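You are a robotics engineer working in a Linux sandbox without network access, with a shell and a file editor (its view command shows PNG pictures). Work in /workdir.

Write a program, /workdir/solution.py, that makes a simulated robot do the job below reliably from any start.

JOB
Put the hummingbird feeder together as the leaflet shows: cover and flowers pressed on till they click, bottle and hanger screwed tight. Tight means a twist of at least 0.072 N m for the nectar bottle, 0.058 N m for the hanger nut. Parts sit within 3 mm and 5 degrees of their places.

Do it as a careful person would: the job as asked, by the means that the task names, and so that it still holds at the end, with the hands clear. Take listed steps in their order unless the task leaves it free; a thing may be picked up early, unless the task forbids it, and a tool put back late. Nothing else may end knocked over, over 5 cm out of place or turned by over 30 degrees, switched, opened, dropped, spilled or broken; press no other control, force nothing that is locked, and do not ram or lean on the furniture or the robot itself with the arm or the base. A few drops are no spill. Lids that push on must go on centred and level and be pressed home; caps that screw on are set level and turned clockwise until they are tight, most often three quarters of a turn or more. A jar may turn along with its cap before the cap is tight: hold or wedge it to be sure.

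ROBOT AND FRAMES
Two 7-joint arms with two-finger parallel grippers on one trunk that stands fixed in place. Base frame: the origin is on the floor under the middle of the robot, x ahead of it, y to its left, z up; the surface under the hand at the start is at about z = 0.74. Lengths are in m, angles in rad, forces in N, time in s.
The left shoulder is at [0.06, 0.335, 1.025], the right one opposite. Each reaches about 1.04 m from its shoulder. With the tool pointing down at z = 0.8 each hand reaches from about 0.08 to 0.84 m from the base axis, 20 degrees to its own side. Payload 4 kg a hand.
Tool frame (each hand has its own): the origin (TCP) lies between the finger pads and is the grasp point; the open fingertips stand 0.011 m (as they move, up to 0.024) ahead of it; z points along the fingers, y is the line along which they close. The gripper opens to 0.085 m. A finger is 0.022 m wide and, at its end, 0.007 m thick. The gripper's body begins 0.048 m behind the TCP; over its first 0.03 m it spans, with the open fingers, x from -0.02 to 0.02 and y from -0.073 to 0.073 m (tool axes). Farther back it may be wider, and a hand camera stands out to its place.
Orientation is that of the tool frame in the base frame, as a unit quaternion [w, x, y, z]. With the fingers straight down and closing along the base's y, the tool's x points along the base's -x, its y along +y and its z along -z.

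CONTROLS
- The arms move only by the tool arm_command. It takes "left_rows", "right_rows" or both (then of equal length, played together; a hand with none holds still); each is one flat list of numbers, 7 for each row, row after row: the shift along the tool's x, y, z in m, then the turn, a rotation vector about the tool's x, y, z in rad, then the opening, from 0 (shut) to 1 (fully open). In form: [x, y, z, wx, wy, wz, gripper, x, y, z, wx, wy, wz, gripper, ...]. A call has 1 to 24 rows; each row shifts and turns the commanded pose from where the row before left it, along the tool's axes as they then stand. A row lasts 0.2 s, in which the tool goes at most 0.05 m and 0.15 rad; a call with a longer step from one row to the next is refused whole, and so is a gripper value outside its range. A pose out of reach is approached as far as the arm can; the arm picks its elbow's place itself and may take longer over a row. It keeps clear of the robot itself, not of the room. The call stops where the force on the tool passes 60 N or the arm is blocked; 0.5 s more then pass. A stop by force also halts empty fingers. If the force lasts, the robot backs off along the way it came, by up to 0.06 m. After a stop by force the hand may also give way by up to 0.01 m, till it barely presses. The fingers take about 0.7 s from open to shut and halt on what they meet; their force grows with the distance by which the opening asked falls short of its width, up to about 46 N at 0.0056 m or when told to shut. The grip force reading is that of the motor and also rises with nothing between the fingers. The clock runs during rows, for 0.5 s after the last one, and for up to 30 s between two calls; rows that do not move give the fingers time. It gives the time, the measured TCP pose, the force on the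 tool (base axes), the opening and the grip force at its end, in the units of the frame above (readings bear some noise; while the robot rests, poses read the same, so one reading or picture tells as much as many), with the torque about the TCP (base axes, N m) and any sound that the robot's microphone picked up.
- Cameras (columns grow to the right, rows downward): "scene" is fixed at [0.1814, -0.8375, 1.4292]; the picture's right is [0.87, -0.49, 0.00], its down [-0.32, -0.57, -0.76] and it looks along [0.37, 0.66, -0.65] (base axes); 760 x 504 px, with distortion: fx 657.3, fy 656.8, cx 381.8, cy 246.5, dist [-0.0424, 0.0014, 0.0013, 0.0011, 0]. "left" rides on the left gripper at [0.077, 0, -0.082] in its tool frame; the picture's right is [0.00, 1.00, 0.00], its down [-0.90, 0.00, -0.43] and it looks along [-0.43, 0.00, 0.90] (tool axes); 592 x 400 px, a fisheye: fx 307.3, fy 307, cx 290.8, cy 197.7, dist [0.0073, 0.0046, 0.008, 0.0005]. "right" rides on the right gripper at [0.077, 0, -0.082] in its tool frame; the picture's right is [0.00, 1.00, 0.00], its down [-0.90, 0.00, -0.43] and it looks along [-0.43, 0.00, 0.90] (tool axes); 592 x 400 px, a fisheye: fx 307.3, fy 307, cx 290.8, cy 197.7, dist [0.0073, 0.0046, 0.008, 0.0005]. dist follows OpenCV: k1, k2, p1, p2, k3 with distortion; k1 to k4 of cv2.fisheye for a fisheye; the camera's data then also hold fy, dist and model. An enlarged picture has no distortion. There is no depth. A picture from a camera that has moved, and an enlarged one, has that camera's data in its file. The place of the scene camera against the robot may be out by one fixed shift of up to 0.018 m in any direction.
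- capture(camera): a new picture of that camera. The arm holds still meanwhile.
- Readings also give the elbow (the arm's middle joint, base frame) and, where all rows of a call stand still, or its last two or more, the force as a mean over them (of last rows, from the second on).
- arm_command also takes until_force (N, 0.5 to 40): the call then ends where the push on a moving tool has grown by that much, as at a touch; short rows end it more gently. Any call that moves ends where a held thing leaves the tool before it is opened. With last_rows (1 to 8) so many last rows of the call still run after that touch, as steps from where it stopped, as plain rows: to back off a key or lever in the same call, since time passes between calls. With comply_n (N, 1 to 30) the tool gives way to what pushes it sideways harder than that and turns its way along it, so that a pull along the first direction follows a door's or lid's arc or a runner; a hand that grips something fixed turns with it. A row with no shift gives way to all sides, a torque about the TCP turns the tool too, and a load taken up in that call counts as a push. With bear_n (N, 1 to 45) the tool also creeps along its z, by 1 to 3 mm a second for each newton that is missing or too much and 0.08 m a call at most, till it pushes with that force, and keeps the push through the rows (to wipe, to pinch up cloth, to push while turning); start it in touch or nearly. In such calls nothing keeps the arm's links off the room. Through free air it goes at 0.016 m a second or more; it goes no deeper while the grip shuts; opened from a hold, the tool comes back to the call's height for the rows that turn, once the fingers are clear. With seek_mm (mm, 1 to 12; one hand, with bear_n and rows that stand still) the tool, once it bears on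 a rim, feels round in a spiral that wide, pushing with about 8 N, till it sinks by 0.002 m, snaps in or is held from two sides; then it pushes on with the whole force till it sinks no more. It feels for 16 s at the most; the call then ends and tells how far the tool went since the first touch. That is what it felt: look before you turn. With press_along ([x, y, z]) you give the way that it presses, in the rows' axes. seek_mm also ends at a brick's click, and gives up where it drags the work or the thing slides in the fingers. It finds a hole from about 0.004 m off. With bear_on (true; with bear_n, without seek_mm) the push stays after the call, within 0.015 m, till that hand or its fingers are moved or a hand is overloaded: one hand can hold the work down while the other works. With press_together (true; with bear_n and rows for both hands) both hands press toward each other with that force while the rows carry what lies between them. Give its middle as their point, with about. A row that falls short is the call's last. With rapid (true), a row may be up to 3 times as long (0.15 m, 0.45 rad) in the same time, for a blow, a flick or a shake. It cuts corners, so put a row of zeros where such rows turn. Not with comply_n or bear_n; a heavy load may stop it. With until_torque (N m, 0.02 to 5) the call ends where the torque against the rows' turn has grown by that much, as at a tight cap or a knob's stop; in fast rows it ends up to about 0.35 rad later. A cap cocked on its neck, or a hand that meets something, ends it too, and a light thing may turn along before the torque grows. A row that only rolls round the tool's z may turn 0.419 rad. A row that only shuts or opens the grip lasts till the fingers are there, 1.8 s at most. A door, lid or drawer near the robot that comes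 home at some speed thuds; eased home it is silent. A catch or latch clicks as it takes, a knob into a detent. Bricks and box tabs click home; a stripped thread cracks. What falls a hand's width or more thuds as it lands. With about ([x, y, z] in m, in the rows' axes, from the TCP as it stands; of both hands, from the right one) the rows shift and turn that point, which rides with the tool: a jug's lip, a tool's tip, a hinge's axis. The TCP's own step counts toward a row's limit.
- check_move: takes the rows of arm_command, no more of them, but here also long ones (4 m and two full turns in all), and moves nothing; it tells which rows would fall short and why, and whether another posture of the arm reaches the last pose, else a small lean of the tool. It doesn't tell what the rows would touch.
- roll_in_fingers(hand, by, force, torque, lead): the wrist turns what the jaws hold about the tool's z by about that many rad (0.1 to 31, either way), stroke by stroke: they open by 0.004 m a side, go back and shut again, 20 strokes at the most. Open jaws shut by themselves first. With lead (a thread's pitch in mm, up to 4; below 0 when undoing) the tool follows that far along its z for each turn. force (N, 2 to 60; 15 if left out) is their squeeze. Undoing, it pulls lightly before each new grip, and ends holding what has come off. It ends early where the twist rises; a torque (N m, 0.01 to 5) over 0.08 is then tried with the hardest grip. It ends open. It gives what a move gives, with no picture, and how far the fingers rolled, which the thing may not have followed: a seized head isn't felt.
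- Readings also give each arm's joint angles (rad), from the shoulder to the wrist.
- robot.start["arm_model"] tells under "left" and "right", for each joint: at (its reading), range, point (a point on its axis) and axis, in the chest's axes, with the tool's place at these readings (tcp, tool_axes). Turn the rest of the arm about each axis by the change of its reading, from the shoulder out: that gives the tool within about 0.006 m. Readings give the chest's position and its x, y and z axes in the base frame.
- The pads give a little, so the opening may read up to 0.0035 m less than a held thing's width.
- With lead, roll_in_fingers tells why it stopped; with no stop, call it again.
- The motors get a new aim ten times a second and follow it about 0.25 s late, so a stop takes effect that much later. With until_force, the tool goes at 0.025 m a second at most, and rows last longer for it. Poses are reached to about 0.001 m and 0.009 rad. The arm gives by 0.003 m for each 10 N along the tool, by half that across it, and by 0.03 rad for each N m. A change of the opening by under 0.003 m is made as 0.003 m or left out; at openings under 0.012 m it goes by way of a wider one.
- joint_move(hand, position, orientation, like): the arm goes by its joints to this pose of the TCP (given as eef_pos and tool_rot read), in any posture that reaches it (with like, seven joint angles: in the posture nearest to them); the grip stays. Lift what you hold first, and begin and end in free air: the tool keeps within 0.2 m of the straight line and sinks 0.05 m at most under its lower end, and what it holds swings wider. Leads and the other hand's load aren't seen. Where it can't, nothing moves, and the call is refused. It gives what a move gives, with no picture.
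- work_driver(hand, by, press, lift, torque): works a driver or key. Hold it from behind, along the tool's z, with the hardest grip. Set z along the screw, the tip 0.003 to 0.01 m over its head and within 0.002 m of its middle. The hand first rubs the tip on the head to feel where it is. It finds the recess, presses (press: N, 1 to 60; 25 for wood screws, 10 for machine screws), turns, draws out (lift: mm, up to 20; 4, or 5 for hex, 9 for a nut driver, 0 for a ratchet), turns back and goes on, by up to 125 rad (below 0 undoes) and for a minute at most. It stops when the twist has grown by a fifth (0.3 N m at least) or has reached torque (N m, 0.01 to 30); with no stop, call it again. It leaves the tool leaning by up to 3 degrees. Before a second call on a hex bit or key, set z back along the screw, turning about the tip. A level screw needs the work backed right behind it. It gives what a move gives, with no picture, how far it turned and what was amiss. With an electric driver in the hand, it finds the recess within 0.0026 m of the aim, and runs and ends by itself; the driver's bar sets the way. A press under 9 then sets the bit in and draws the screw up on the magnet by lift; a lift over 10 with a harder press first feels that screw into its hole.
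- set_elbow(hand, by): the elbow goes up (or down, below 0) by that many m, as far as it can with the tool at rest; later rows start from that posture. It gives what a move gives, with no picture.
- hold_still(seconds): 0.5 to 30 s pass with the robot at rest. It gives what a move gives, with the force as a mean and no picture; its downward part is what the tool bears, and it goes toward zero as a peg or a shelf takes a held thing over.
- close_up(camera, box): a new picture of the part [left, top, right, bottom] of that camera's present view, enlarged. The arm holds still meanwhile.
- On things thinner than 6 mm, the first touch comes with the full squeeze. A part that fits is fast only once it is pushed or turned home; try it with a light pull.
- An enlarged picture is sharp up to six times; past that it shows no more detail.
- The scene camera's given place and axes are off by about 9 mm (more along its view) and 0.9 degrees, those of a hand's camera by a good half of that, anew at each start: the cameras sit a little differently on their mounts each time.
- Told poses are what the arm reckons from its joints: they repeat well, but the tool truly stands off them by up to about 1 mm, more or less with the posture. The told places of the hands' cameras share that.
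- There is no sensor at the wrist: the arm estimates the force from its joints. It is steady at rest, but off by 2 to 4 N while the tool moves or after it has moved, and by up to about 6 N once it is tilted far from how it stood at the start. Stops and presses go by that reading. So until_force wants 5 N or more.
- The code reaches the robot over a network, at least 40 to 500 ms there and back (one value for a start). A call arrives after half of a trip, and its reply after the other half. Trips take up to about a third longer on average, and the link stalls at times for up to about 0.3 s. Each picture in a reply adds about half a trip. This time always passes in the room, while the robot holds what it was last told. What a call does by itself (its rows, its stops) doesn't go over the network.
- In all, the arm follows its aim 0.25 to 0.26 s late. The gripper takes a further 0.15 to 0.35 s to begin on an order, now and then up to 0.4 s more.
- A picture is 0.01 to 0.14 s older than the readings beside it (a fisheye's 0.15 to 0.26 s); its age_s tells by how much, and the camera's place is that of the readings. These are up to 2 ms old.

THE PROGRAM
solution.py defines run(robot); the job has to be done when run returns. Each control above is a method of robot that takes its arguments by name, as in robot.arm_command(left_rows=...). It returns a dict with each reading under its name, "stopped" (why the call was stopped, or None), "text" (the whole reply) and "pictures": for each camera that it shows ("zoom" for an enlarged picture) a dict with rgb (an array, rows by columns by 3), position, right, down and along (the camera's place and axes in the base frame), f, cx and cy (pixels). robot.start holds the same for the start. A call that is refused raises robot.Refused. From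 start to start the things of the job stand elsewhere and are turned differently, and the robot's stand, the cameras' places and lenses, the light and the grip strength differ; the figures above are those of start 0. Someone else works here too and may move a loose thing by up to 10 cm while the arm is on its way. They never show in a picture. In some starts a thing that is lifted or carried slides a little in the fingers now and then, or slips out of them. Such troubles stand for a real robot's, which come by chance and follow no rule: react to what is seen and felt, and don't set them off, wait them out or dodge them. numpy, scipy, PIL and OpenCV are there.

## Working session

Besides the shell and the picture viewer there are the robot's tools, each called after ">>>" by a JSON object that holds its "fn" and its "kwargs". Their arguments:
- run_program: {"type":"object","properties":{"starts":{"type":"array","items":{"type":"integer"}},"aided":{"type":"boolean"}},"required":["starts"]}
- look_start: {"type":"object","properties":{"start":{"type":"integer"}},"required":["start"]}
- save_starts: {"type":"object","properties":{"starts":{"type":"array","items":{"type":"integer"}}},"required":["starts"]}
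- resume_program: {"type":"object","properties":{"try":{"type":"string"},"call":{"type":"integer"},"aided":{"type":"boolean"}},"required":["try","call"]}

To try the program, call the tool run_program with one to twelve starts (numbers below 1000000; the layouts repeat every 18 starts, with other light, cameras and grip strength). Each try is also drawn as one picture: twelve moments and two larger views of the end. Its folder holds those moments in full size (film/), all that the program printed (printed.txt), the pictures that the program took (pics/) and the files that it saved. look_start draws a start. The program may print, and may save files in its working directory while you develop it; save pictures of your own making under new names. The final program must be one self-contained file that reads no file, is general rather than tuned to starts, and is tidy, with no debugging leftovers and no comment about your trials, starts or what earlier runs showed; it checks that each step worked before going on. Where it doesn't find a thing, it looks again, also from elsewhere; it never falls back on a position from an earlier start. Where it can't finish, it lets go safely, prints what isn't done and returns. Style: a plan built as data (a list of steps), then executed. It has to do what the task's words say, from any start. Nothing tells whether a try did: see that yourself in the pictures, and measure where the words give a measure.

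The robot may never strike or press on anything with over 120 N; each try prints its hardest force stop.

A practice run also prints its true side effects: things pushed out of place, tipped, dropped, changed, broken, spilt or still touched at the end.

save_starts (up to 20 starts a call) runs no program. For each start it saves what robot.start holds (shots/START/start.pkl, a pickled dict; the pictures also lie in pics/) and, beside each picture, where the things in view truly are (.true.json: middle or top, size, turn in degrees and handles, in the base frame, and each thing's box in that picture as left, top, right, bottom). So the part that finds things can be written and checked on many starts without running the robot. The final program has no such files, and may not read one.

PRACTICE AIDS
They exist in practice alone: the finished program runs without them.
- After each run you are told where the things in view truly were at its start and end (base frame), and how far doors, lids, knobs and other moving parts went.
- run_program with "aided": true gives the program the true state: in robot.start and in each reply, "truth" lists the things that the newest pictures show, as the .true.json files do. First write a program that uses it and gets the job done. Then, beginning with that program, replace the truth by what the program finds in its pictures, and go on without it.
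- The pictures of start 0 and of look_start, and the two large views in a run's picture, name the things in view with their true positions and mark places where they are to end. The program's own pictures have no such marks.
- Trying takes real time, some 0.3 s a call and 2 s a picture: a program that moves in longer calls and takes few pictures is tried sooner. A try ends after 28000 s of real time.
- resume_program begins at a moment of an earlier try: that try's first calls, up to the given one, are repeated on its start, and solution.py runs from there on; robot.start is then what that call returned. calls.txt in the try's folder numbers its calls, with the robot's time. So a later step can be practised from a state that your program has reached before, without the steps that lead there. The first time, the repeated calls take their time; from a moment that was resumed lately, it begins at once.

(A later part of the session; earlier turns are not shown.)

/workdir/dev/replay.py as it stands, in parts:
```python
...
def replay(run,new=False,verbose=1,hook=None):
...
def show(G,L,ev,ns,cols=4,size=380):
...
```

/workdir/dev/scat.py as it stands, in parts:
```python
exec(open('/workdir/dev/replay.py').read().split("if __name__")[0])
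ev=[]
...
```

```bash
cd /workdir; cat dev/src/e_job.py; cat dev/wrap.py; cat dev/replay.py; cat dev/ed.py
```

```text
# -------------------------------------------------------------------------------- the job

class Job:
    """Works through the plan. The basin grows into the feeder as parts are joined to it."""

    def __init__(self, robot):
        self.bench = Bench(robot)
        self.steps = list(PLAN)

    @property
    def feeder(self):
        if not self.bench.all_of("basin"):
            raise Setback("the basin is not to be seen")
        return self.bench.all_of("basin")[0]

    def work(self):
        setbacks, surveyed = 0, False
        while self.steps and setbacks < ATTEMPTS:
            step = self.steps[0]
            try:
                if not surveyed:
                    self.take_stock(step)
                    surveyed = True
                (self.site if step.action == "site" else self.fit)(step)
                self.steps.pop(0)
                setbacks = self.bench.link.clicks = 0
            except Setback as setback:
                print(f"{step.kind}: {setback}")
                setbacks, surveyed = setbacks + 1, False

    def clear_hands(self):
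        """Sets down what the hands hold and takes them home."""
        bench = self.bench
        for arm in sorted(bench.arms, key=lambda arm: -arm.tool[2, 3]):
            if arm.load:
                bench.put_down(arm)
            elif arm.opening < arm.width + MM:
                arm.set_opening(min(arm.width + 0.012, FULL_OPENING))
            bench.park(arm)

    def take_stock(self, step):
        """Finds all that is still needed; the first time, the cameras are calibrated as well."""
        bench = self.bench
        if bench.things:
            self.clear_hands()
        for arm in bench.arms:
            arm.swing_home()
        wanted = Counter([later.kind for later in self.steps] + ["holder"]) | Counter(["basin"])
        kept = [] if step.action == "site" else [self.find_feeder()]
        bench.things = bench.all_of("leaflet")[-4:] + kept
        sightings = bench.survey(wanted)
        for arm in bench.arms:
            if not arm.eye.calibrated:
                bench.replace(self.feeder, bench.calibrate(arm, self.feeder))
                for body, view in sightings.items():
                    if view.eye is arm.eye and body in bench.things:
                        bench.replace(body, recognise(view, resting(
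                            body.kind, body.middle(COLOURS[body.kind])), 0.015) or body)
        for kind in bench.missing(wanted):
            if kind == step.kind and step.seat:
                hints = [Body(kind, pose(self.seat_point(seat, step.seat)))
                         for seat in self.seats(step)]
                bench.search(kind, self.seat_point((0, 0), step.seat), 0.075, hints)
            for spot in bench.leads(kind):
                if kind in bench.missing(wanted):
                    bench.search(kind, spot, 0.04)

    def find_feeder(self):
        """Finds the partly built feeder again, where it stood or else near that place."""
        bench, feeder = self.bench, self.feeder
        for slants in ((20, 10), (40, 30)):
            arm = bench.look_from(feeder.position, (0.42, 0.5), slants, bench.arms)
            view = arm.zoom(feeder.points(), 0.11)
            seen = best_match([settle(view, best_spin(view, best_spin(view, feeder, 0.11), 0.02)),
                               settle(view, feeder)], 0.3)
            if seen:
                return bench.replace(feeder, seen)
        raise Setback("the feeder is not to be seen")

    def site(self, step):
        """Shifts the basin if the ring has no room round it or a hand cannot work over it."""
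        bench, basin = self.bench, self.feeder
        rings = bench.all_of("ring")
        ring_columns = np.vstack([[[9, 9, 0, 0]]] + [ring.columns() for ring in rings])

        def suits(spot, room, margin):
            return (room > 0.092 + margin and gaps(spot[None], ring_columns)[0].min() > 0.07 + margin
                    and all(norm((spot - arm.shoulder)[:2]) < 0.655 - margin
                            and -arm.side * spot[1] < 0.16 for arm in bench.arms))

        others = bench.columns(without=[basin, *rings])
        if not suits(basin.position, gaps(basin.position[None], others)[0].min(), 0):
            places = [spot for spot, room in bench.open_spots([basin, *rings])
                      if suits(spot, room, 0.004)]
            if not places:
                raise Setback("there is no room for the feeder")
            places.sort(key=lambda spot: norm(spot - basin.position))
            arm = bench.pick(basin, bench.arms)
            bench.locate(arm, bench.put_down(arm, places[:6]))

    def fit(self, step):
        """Brings a part to its seat, unless a setback has left one there, and fastens it."""
        bench = self.bench
        parts = sorted(bench.all_of(step.kind),
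                       key=lambda body: norm(body.position - self.feeder.position))
        if not parts:
            raise Setback(f"no {step.kind} is to be seen")
        seated = [(part, seat) for part in parts for seat in self.seats(step)
                  if norm((part.position - self.seat_point(seat, 0))[:2]) < 4 * MM
                  and part.position[2] < TABLE + (step.entered + 1) * MM and part.tilt < 8 * DEG]
        if seated:
            part, seat = seated[0]
            if step.action in ("rest", "drop") or bench.link.clicks > 0:
                bench.things.remove(part)
                return self.join(part, seat, step)
            arm = bench.pick(part, bench.arms)
        else:
            arm = self.fetch(parts[0])
            seat = self.insert(arm, step)
        if step.action == "snap":
            self.snap(arm, step)
        elif step.action == "screw":
            self.screw(arm, step)
        self.inspect(arm, bench.release(arm), seat, step)

    def fetch(self, part):
        """Gives the arm that holds the part from above, after standing it up if need be."""
        bench = self.bench
        for _ in range(4):
            arm = bench.pick(part, bench.arms)
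            bench.draw_out(arm)
            if arm.grip.floor is None:
                return bench.hand_over(arm, self.feeder)
            if angle(arm.load.axis, -UP) < 26 * DEG:
                return arm
            part = bench.put_down(arm)
        raise Setback(f"the {part.kind} will not stand up")

    def seats(self, step):
        return self.feeder.centres("hole") if step.kind == "flower" else [(0, 0)]

    def seat_point(self, seat, height):
        point = apply(self.feeder.place, np.array([*seat, 0]))
        return np.array([*point[:2], TABLE + height * MM])

    @staticmethod
    def height(arm):
        """The height of the load's foot over the table, in mm."""
        return (arm.held.position[2] - TABLE) / MM

    def insert(self, arm, step):
        """Lowers the load onto its seat till it touches. Gives the seat."""
        bench = self.bench
        lowest = step.clear + 3 if step.action == "drop" else step.seat
        options = []
        for seat, yaw in itertools.product(self.seats(step), YAWS):
            stage = holding(arm.load, yaw, self.seat_point(seat, step.clear + 25))
            turns = (0, np.pi / 2, np.pi) if step.action == "screw" else (0,)
            poses = [holding(arm.load, yaw - by, self.seat_point(seat, lowest)) for by in turns]
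            options.append(Option(0, arm, shifted(stage, step.aside * MM * heading(yaw)),
                                  poses + [backed(poses[-1], 0.05)], (seat, yaw)))
        hand = hand_shape(arm.grip.opening * MM, arm.grip.width * MM)
        choice = bench.approach(options, np.vstack([piece.points for piece in hand]), room=0.004)
        seat, yaw = choice.detail
        for feel in (False, True):
            self.measure(arm, step)
            over = self.seat_point(seat, step.clear + 5)
            arm.move(holding(arm.load, yaw, over + 0.02 * UP), holding(arm.load, yaw, over), pace=0.02)
            for _ in range(2):
                error = (over - arm.held.position) * [1, 1, 0]
                if norm(error) > 0.3 * MM:
                    arm.move(shifted(arm.aim, error))
            arm.move(shifted(arm.aim, (step.seat - step.clear - 10) * MM * UP), until_force=6,
                     pace=0.005)
            if feel and self.height(arm) > step.entered:
                arm.press(12, seek_mm=4)
            if self.height(arm) < step.entered:
                return seat
            arm.move(shifted(arm.aim, (choice.stage - arm.aim)[2, 3] * UP), choice.stage)
        raise Setback(f"the {step.kind} does not go in")

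    def measure(self, arm, step):
        """Measures the load in the fingers and the feeder under it in one picture."""
        feeder = self.feeder
        guide = feeder.only(lambda piece: piece.tag in step.guide)
        view, held = arm.zoom(np.vstack([arm.held.points(), guide.points()]), 0.01), arm.held
        if not arm.grip.shut:
            pivot = backed(view.tool, arm.grip.past * MM - fingertip(arm.width))
            held = best_match([follow(view, held, (4, 1, 4, 1, 3, 8), pivot)], 0.45)
            if held is None:
                raise Setback(f"the {step.kind} has shifted in the fingers")
            arm.load = held.at(inv(view.tool) @ held.place)
        view.screens.append(held)
        match = align([view], feeder, (5, 5, 0.1, 0.02, 0.02, 3), feeder.place, step.guide,
                      (8, 4, 2, 1, 0.8))
        if not trusted(match, 0.5):
            raise Setback("the feeder is no longer where it was")
        self.bench.replace(feeder, match.body)

    def snap(self, arm, step):
        """Presses harder and harder till the part has clicked."""
        link = self.bench.link
        for force in (12, 18, 26, 35, 45):
            if link.clicks < 1:
                arm.press(force)
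        if arm.reading("contact_force")[2] > 5:
            arm.press(2)
        if link.clicks < 1:
            raise Setback(f"the {step.kind} does not click")

    def screw(self, arm, step):
        """Turns by half turns till the part is down, goes no deeper and takes the torque."""
        push, stalls = 10, 0
        for _ in range(12):
            before, start = self.height(arm), arm.aim
            axis = arm.held.position
            stroke = [turned_about(axis, -by * UP) @ start for by in np.linspace(0, np.pi, 24)[1:]]
            arm.move(*stroke, bear_n=push)
            stalled = before - self.height(arm) < 0.35
            home = self.height(arm) < step.seat + 3
            twist = arm.mean_twist() if stalled and home else 0
            arm.press(1)
            load, arm.load = arm.load, None
            arm.set_opening(arm.grip.opening * MM)
            if stalled and home:
                twist -= arm.mean_twist()
                if twist > 1.5 * step.twist:
                    arm.load = load
                    return
                push += 4
            stalls += stalled and not home
            if stalls > 2:
                break
            start = arm.aim
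            arm.move(*[turned_about(axis, by * UP) @ start for by in np.linspace(0, np.pi, 24)[1:]])
            arm.set_opening(0)
            arm.load = load
        raise Setback(f"the {step.kind} does not screw down")

    def inspect(self, arm, part, seat, step):
        """Checks in a picture that the part that was let go sits in its place."""
        seated = self.seated(part, seat, step)
        view = arm.zoom(seated.points(), 0.012)
        scene = seated if step.action == "drop" else seated.joined(self.feeder, "behind")
        match = align([view], scene, (4, 4, 0.1, 0.1, 0.1, 5), seated.place,
                      {piece.tag for piece in part.pieces})
        if not trusted(match, 0.4) or norm(match.body.position - seated.position) > 6 * MM:
            raise Setback(f"the {step.kind} is not in its place")
        self.join(part.at(match.body.place), seat, step)

    def seated(self, part, seat, step):
        return part.at(pose(self.seat_point(seat, step.seat),
                            turn(swing(part.axis, UP)) @ part.place[:3, :3]))

    def join(self, part, seat, step):
        self.bench.replace(self.feeder, self.feeder.joined(self.seated(part, seat, step)))


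def run(robot):
    job = Job(robot)
    job.work()
    try:
        job.clear_hands()
    except Setback as setback:
        print(f"while clearing the hands: {setback}")
    if job.steps:
        print("Not done:", ", ".join(step.kind for step in job.steps))
    else:
        print("The feeder is together.")


# DEV WRAPPER
import pickle as _pk, traceback as _tb
_run=run
class _Rec:
    def __init__(s,robot):
        s.r=robot; s.Refused=robot.Refused; s.start=robot.start
        s.log=[('start',{},robot.start)]; s.n=0
    def __getattr__(s,name):
        def f(**kw):
            try: r=getattr(s.r,name)(**kw)
            except s.Refused as e:
                s.log.append((name,kw,str(e))); raise
            s.n+=1
            q=dict(r); q['pictures']={c:{k:(cv2.imencode('.png',v)[1] if k=='rgb' else v) for k,v in p.items()} for c,p in r.get('pictures',{}).items()}
            s.log.append((name,kw,q)); return r
        return f
def run(robot):
    rec=_Rec(robot)
    try: _run(rec)
    except Exception: print(_tb.format_exc()[-900:])
    print('calls',rec.n,'time',[r['time_s'] for n,k,r in rec.log if isinstance(r,dict) and 'time_s' in r][-1])
    _pk.dump(rec.log,open('log.pkl','wb'))
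"""usage: exec this; then rp=Replay(run_dir); the run's own code is loaded unless new=True"""
import sys,pickle,time,json,glob,copy
import numpy as np, cv2
np.set_printoptions(precision=4, suppress=True, linewidth=160)
class End(BaseException): pass
def load(run):
    d=glob.glob(f'/workdir/runs/{run}*')[0]; L=pickle.load(open(d+'/log.pkl','rb'))
    return d,L
def unpack(r):
    q=dict(r); q['pictures']={c:{k:(cv2.imdecode(v,1) if k=='rgb' and v.ndim<3 else v) for k,v in p.items()} for c,p in r.get('pictures',{}).items()}; return q
class Replay:
    class Refused(Exception): pass
    def __init__(s,L,loose=False): s.L=L; s.i=0; s.start=L[0][2]; s.last=s.start; s.loose=loose
    def __getattr__(s,name):
        def f(**kw):
            if s.i+1>=len(s.L): raise End('log ends')
            n,k,r=s.L[s.i+1]
            if n!=name:
                raise End(f'diverged at {s.i+1}: {name} vs {n}')
            s.i+=1
            if isinstance(r,str): raise s.Refused(r)
            s.last=unpack(r); return s.last
        return f
def code(d,new=False):
    src=open('/workdir/dev/clean.py' if new else d+'/solution.py').read().split('# DEV WRAPPER')[0]
    G={}; exec(compile(src,'/workdir/dev/clean.py' if new else d+'/solution.py','exec'),G); return G
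KIND={'feeder basin':'basin','perch ring':'ring','bottle seal':'seal','rain guard':'guard','ant moat':'moat','basin cover':'cover','feeder flower':'flower','hanger nut':'nut','nectar bottle':'bottle','flower holder':'holder','leaflet':'leaflet'}
CZ={'basin':14,'ring':7.3,'seal':4,'guard':17,'moat':9.8,'cover':15.8,'flower':11.2,'nut':19.7,'bottle':82,'holder':9}
def sheet(ims,cols=4,size=340,out='/tmp/m.png'):
    L=[]
    for im in ims:
        c=np.zeros((592,592,3),np.uint8); c[:im.shape[0],:im.shape[1]]=im[:592,:592]; L.append(cv2.resize(c,(size,size),interpolation=cv2.INTER_AREA)[...,::-1])
    L+=[L[0]*0]*(-len(L)%cols)
    cv2.imwrite(out,np.vstack([np.hstack(L[i:i+cols]) for i in range(0,len(L),cols)]))
def overlay(G,view,body,tags=None,im=None):
    im=view.picture['rgb'].copy() if im is None else im
    try: pts,n,c=G['outline'](view,body,tags)
    except Exception: return im
    if len(pts):
        px=view.project(pts); off,seen=G['find_edges'](view,px,n,c,3)
        for p,s in zip(px,seen): cv2.circle(im,tuple(np.round(p*16).astype(int)),20,(0,255,255) if s else (255,0,255),-1,cv2.LINE_AA,shift=4)
    return im
def replay(run,new=False,verbose=1,hook=None):
    d,L=load(run); G=code(d,new); rp=Replay(L); ims={}; ev=[]
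    al=G['align']
    def align(views,body,slack,pivot=None,tags=None,*a,**k):
        m=al(views,body,slack,pivot,tags,*a,**k); b=m.body; who=sys._getframe(1).f_code.co_name
        k_=1
        while who in('settle','recognise','follow','recognise_astray','<listcomp>'): k_+=1; who=sys._getframe(k_).f_code.co_name
        n=getattr(views[-1],'n',rp.i); err=None; tt=''
        T=[t for t in (L[n][2].get('truth') or []) if KIND.get(t['name'])==b.kind]
        c=G['apply'](b.place,np.array([0,0,CZ.get(b.kind,0)/1000]))
        if T:
            t=min(T,key=lambda t:np.linalg.norm(t['centre']-c)); err=(c-t['centre'])*1000; tt=f"err {np.round(err,1)} tilt {t['tilt']}"
        mv=(b.position-body.position)*1000
        if who=='measure' and tags is None: mv=mv@views[0].tool[:3,:3]
        line=f"{n} {who} {b.kind} {np.round(b.position,3)} tilt {np.degrees(b.tilt):.1f} moved {np.round(mv,1)} fit {m.found*1000:.0f}/{m.missed*1000:.0f} {tt}"
        ev.append(dict(n=n,who=who,kind=b.kind,err=err,m=m,line=line,views=views,tags=tags,body=body,slack=slack,pivot=pivot))
        if verbose>1 or verbose and who in('measure','locate','inspect','calibrate','find_feeder'): print(line)
        return m
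    G['align']=align
    vi=G['View'].__init__
    def init(s,*a,**k): vi(s,*a,**k); s.n=rp.i
    G['View'].__init__=init
    G['print']=lambda *a:print(f'>>> [{rp.i}]',*a)
    if hook: hook(G,rp)
    try: G['run'](rp)
    except End as e: print(e)
    return G,L,ev
def show(G,L,ev,ns,cols=4,size=380):
    ims=[]
    for n in ns:
        p=list(unpack(L[n][2])['pictures'].values())[0]; im=p['rgb'].copy()
        for e in ev:
            for v in e['views']:
                if v.n==n:
                    sc=v.screens; 
                    if e['tags'] is None: v.screens=sc[:1]
                    overlay(G,v,e['m'].body,e['tags'],im); v.screens=sc
        cv2.putText(im,str(n),(8,30),0,1,(255,255,255),2); ims.append(im)
    sheet(ims,cols,size)
def calls(L,a=0,b=None,name=None):
    for i,(n,k,r) in list(enumerate(L))[a:b]:
        if isinstance(r,str): print(i,n,'REFUSED',r[:150]); continue
        if n=='hold_still' and k['seconds']==0.7 or n=='check_move' and 'every' in r['text']: continue
        h='left' if 'left_rows' in k or k.get('hand')=='left' or k.get('camera')=='left' else 'right'
        o=' '.join(f'{x[:7]}={y}' for x,y in k.items() if 'rows' not in x and x not in('press_along','position','orientation','like','box','about','hand'))
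        if h+'_eef_pos' in r:
            st=(r['stopped'] or ''); st='touch' if 'as much as' in st else st.split('):')[-1][:60]
            print(i,n[:4] if n!='arm_command' else '',h[0],len(k.get(h+'_rows',[]))//7,o,*np.round(np.array(r[h+'_eef_pos'])*1000,1),'F',*np.round(r[h+'_contact_force']).astype(int),'w',round(r[h+'_gripper_width']*1000,1),st,r.get('heard',''))
        else: print(i,n,h[0],r['text'][:110] if n=='check_move' else '',*([(t['centre'],t['tilt']) for t in r.get('truth') or [] if KIND.get(t['name'])==name] if name else []))
if __name__=='__main__':
    G,L,ev=replay(sys.argv[1],verbose=int(sys.argv[2]) if len(sys.argv)>2 else 1)
import glob
def sub(old,new,count=1):
    hits=[f for f in sorted(glob.glob('/workdir/dev/src/*.py')) if old in open(f).read()]
    assert len(hits)==1,(hits,old)
    s=open(hits[0]).read(); assert count!=1 or s.count(old)==1,(s.count(old),old)
    open(hits[0],'w').write(s.replace(old,new))
def between(a,b,new):
    hits=[f for f in sorted(glob.glob('/workdir/dev/src/*.py')) if a in open(f).read()]
    assert len(hits)==1,(hits,a)
    s=open(hits[0]).read(); i=s.index(a); j=s.index(b,i+1) if b else len(s)
    open(hits[0],'w').write(s[:i]+new+s[j:])
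```

```bash
cd /workdir; ls runs | tail -8; cat > /tmp/a.py <<'E'
exec(open('/workdir/dev/replay.py').read().split("if __name__")[0])
G,L,ev=replay('025_start2',verbose=0)
for e in ev:
    if e['kind']=='bottle' or (e['who']=='measure' and e['n']>300): print(e['line'])
print(len(L))
pickle.dump([(e['n'],e['who'],e['kind']) for e in ev],open('/tmp/ev.pkl','wb'))
E
python /tmp/a.py | tail -70
```

```text
021_start0
021_start2
022_start0
022_start2
023_start2
023_start3
024_start2
025_start2
>>> [338] bottle: the bottle has shifted in the fingers
>>> [493] bottle: no bottle is to be seen
>>> [583] bottle: the bottle has shifted in the fingers
log ends
33 examine bottle [0.903 0.309 0.769] tilt 89.5 moved [1.7 2.  1.1] fit 56/596 err [464.9 -23.7   0.6] tilt 89
61 examine bottle [0.373 0.35  0.765] tilt 89.5 moved [ 5.4 -1.  -2.6] fit 386/86 err [-5.8  3.  -3.1] tilt 89
61 take_stock bottle [0.377 0.347 0.768] tilt 89.5 moved [ 5.5 -1.6 -0.1] fit 370/94 err [-1.4 -0.1 -0.5] tilt 89
306 measure basin [ 0.537 -0.006  0.74 ] tilt 0.0 moved [0.5 0.5 0. ] fit 72/0 err [ 0.8 -0.2  0.3] tilt 0
317 locate bottle [0.377 0.348 0.767] tilt 89.1 moved [ 6.   1.1 -0.5] fit 412/134 err [-0.8  0.9 -0.5] tilt 89
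327 locate bottle [0.381 0.102 0.804] tilt 0.5 moved [0.6 2.  2.5] fit 241/228 err [-0.1  1.1  2.2] tilt 0
338 measure bottle [ 0.559 -0.046  0.816] tilt 0.3 moved [-0.5 -0.5  0.6] fit 168/321 err [0.  0.6 1.4] tilt 0
338 measure bottle [ 0.559 -0.046  0.817] tilt 0.5 moved [-0.7 -0.2 -0. ] fit 170/321 err [0.  0.9 2. ] tilt 0
376 examine bottle [0.909 0.315 0.768] tilt 89.5 moved [ 3.9  1.1 -0. ] fit 68/580 err [270.4 439.1 -53.5] tilt 0
420 examine bottle [ 0.59 -0.19  0.74] tilt 0.0 moved [-6.6  6.8  0. ] fit 234/285 err [-0.1 -0.5  0. ] tilt 0
469 search bottle [ 0.565 -0.126  0.453] tilt 160.0 moved [ 2.   1.3 -1.3] fit 38/1041 err [ -29.9   92.2 -446.2] tilt 0
469 search bottle [ 0.566 -0.123  0.451] tilt 160.5 moved [ 1.7  2.1 -1.9] fit 42/1009 err [ -29.7   93.3 -448.4] tilt 0
469 search bottle [ 0.57  -0.136  0.455] tilt 144.8 moved [ 1.8  2.  -0.3] fit 15/1185 err [ -29.7   99.8 -433.6] tilt 0
469 search bottle [ 0.573 -0.133  0.455] tilt 145.7 moved [ 3.2  3.4 -0.8] fit 23/1161 err [ -29.4  101.5 -435.2] tilt 0
469 search bottle [ 0.564 -0.027  0.405] tilt 111.0 moved [ 1.5  1.6 -0.6] fit 19/1194 err [ -23.9   86.5 -446.3] tilt 0
469 search bottle [ 0.572 -0.026  0.407] tilt 112.4 moved [7.6 0.8 1.9] fit 23/1208 err [ -23.8   88.2 -446.3] tilt 0
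469 search bottle [ 0.552 -0.021  0.366] tilt 81.2 moved [0.6 2.9 1.4] fit 15/982 err [ -27.9   88.9 -443. ] tilt 0
469 search bottle [ 0.554 -0.018  0.37 ] tilt 83.8 moved [2.1 2.7 3.3] fit 11/975 err [ -30.4   90.7 -443.4] tilt 0
469 search bottle [ 0.564 -0.11   0.46 ] tilt 172.3 moved [ 0.8 -1.4 -0.8] fit 35/974 err [ -28.8   90.2 -443.4] tilt 0
469 search bottle [ 0.565 -0.112  0.46 ] tilt 169.7 moved [ 1.4 -1.4  0.3] fit 38/981 err [ -29.2   92.3 -442.4] tilt 0
469 search bottle [ 0.577 -0.046  0.458] tilt 136.9 moved [3.  2.  1.4] fit 19/1021 err [ -24.6   89.  -423.9] tilt 0
469 search bottle [ 0.58  -0.044  0.458] tilt 136.4 moved [ 3.7  2.5 -0.3] fit 15/1045 err [ -23.3   91.6 -423.7] tilt 0
469 search bottle [ 0.537 -0.006  0.78 ] tilt 0.4 moved [-0.   0.1  0.1] fit 17/986 err [-53.6 183.5  40.1] tilt 0
469 search bottle [ 0.536 -0.006  0.78 ] tilt 0.7 moved [-1.2  0.1  0.4] fit 23/951 err [-53.8 183.1  40.5] tilt 0
477 search bottle [ 0.576 -0.227  0.741] tilt 20.1 moved [-1.5  6.8  0.3] fit 123/419 err [ -5.5 -10.3  -4.5] tilt 0
477 search bottle [ 0.576 -0.207  0.74 ] tilt 10.6 moved [ 0.2 20.5 -0.7] fit 149/360 err [-4.2 -5.  -1.5] tilt 0
477 search bottle [ 0.592 -0.204  0.739] tilt 7.2 moved [-16.1   8.6   0.1] fit 144/388 err [-0.1 -4.2 -2.1] tilt 0
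477 search bottle [ 0.587 -0.194  0.739] tilt 1.9 moved [-4.4 10.8  0.8] fit 173/311 err [-0.8 -1.4 -0.7] tilt 0
477 search bottle [ 0.586 -0.194  0.739] tilt 2.4 moved [-2.2 13.4  2.7] fit 175/314 err [-1.1 -1.4 -0.7] tilt 0
477 search bottle [ 0.588 -0.192  0.739] tilt 1.4 moved [1.3 1.4 0.1] fit 172/309 err [-0.8 -1.1 -0.6] tilt 0
477 search bottle [ 0.598 -0.241  0.741] tilt 26.9 moved [-6.2  7.3 -3.5] fit 87/491 err [ -0.8 -14.7  -7.4] tilt 0
477 search bottle [ 0.587 -0.223  0.739] tilt 16.4 moved [-10.2  18.2  -2.9] fit 132/411 err [-2.6 -9.4 -4.8] tilt 0
477 search bottle [ 0.607 -0.193  0.739] tilt 9.1 moved [ 0.2 -7.9  6.4] fit 132/386 err [ 4.4 -0.9 -1.8] tilt 0
477 search bottle [ 0.589 -0.194  0.739] tilt 2.0 moved [-18.6  -1.9   0. ] fit 177/307 err [-0.5 -1.7 -0.8] tilt 0
477 search bottle [ 0.586 -0.192  0.739] tilt 2.2 moved [ 1.1 -6.2  6. ] fit 195/331 err [-1.1 -0.9 -0.7] tilt 0
477 search bottle [ 0.587 -0.192  0.739] tilt 1.5 moved [1.3 0.3 0.1] fit 178/299 err [-0.8 -1.1 -0.5] tilt 0
485 search bottle [ 0.651 -0.142  0.743] tilt 58.5 moved [-2.4  0.2  2.7] fit 85/769 err [-81.3 -48.4  16.5] tilt 89
485 search bottle [ 0.651 -0.142  0.741] tilt 58.1 moved [-0.1 -0.4 -1.3] fit 80/753 err [-81.4 -48.4  15.7] tilt 89
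485 search bottle [ 0.651 -0.134  0.751] tilt 62.5 moved [ -7.2  -4.6 -11. ] fit 67/758 err [-80.5 -49.3  19.6] tilt 89
485 search bottle [ 0.648 -0.135  0.747] tilt 58.7 moved [-3.5 -0.6 -4.2] fit 109/741 err [-80.5 -50.4  20.2] tilt 89
485 search bottle [ 0.655 -0.152  0.737] tilt 59.5 moved [-10.6  -4.  -14.9] fit 62/767 err [-82.3 -46.1   9.3] tilt 89
485 search bottle [ 0.654 -0.153  0.734] tilt 57.5 moved [-1.9 -1.  -2.5] fit 77/780 err [-82.6 -47.    9.3] tilt 89
485 search bottle [ 0.655 -0.156  0.732] tilt 57.9 moved [-1.8  7.5  6. ] fit 72/821 err [-82.9 -45.8   6.5] tilt 89
485 search bottle [ 0.654 -0.154  0.734] tilt 57.5 moved [-0.6  1.5  1.6] fit 81/787 err [-82.7 -46.6   8.5] tilt 89
485 search bottle [ 0.654 -0.125  0.779] tilt 86.8 moved [-6.3  0.1 -2.3] fit 27/716 err [-81.7 -50.1  14.8] tilt 89
485 search bottle [ 0.653 -0.126  0.777] tilt 85.4 moved [-1.2 -1.2 -2.1] fit 54/707 err [-83.2 -50.6  14.7] tilt 89
485 search bottle [ 0.634 -0.174  0.726] tilt 23.1 moved [12.6 -7.4  6.8] fit 71/649 err [-65.9 -59.8  32.5] tilt 89
485 search bottle [ 0.634 -0.173  0.734] tilt 24.3 moved [-0.3  1.7  7.8] fit 91/585 err [-67.1 -60.6  39.5] tilt 89
493 search bottle [ 0.821 -0.008  0.697] tilt 36.5 moved [8.7 6.  2.1] fit 94/632 err [103.8 108.6  -5.8] tilt 89
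493 search bottle [ 0.821 -0.002  0.699] tilt 37.4 moved [-0.1  6.6  2. ] fit 169/625 err [103.4 111.   -4.5] tilt 89
493 search bottle [0.809 0.016 0.695] tilt 33.5 moved [ 2.9  1.7 -0.7] fit 99/696 err [100.8 114.6  -6. ] tilt 89
493 search bottle [0.809 0.016 0.696] tilt 33.9 moved [ 0.6 -0.2  1.2] fit 116/691 err [100.6 114.9  -5.2] tilt 89
493 search bottle [ 0.793 -0.032  0.687] tilt 22.1 moved [-2.2 -0.6 -2.1] fit 92/847 err [ 96.8 103.9  -6. ] tilt 89
493 search bottle [ 0.795 -0.029  0.689] tilt 23.2 moved [2.1 2.8 2. ] fit 117/810 err [ 96.6 104.9  -4.6] tilt 89
493 search bottle [0.778 0.015 0.687] tilt 19.8 moved [-3.5 -5.2 -2.2] fit 90/927 err [ 92.7 114.6  -5. ] tilt 89
493 search bottle [0.778 0.013 0.689] tilt 19.1 moved [-0.5 -2.4  2.4] fit 117/845 err [ 91.4 114.   -2.3] tilt 89
493 search bottle [ 0.832 -0.035  0.713] tilt 47.8 moved [13.9  4.1  6.9] fit 112/832 err [104.7 104.   -0.9] tilt 89
493 search bottle [ 0.835 -0.028  0.717] tilt 50.0 moved [3.4 6.7 4.3] fit 152/799 err [104.8 106.1   1. ] tilt 89
493 search bottle [0.833 0.029 0.718] tilt 54.9 moved [11.9 -5.   6.8] fit 120/912 err [106.6 116.2  -3.7] tilt 89
493 search bottle [0.839 0.027 0.719] tilt 57.9 moved [ 6.  -2.   0.8] fit 151/878 err [109.3 115.2  -6.5] tilt 89
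507 examine bottle [ 0.608 -0.179  0.768] tilt 89.3 moved [ 0.7  0.  -0.3] fit 488/231 err [-0.4 -2.  -0.4] tilt 89
562 locate bottle [ 0.607 -0.176  0.767] tilt 89.1 moved [-2.1  1.8 -0.5] fit 361/192 err [ 0.1 -0.8 -0.4] tilt 89
572 locate bottle [0.377 0.099 0.804] tilt 0.3 moved [-1.7 -1.4  2.9] fit 241/225 err [-1.3 -1.1  1.5] tilt 0
583 measure bottle [ 0.492 -0.018  0.817] tilt 0.2 moved [-0.9 -0.1  0.6] fit 213/277 err [0.2 0.5 1. ] tilt 0
583 measure bottle [ 0.492 -0.018  0.818] tilt 0.3 moved [-0.5 -0.3  0. ] fit 212/278 err [0.5 0.7 1.7] tilt 0
591
```

```bash
cd /workdir; cat > /tmp/a.py <<'E'
exec(open('/workdir/dev/replay.py').read().split("if __name__")[0])
G,L,ev=replay('025_start2',verbose=0)
ev=[e for e in ev if e['who']!='search']
show(G,L,ev,[317,327,338,420,572,583],3,500)
E
python /tmp/a.py | tail -3
```

```text
>>> [493] bottle: no bottle is to be seen
>>> [583] bottle: the bottle has shifted in the fingers
log ends
```

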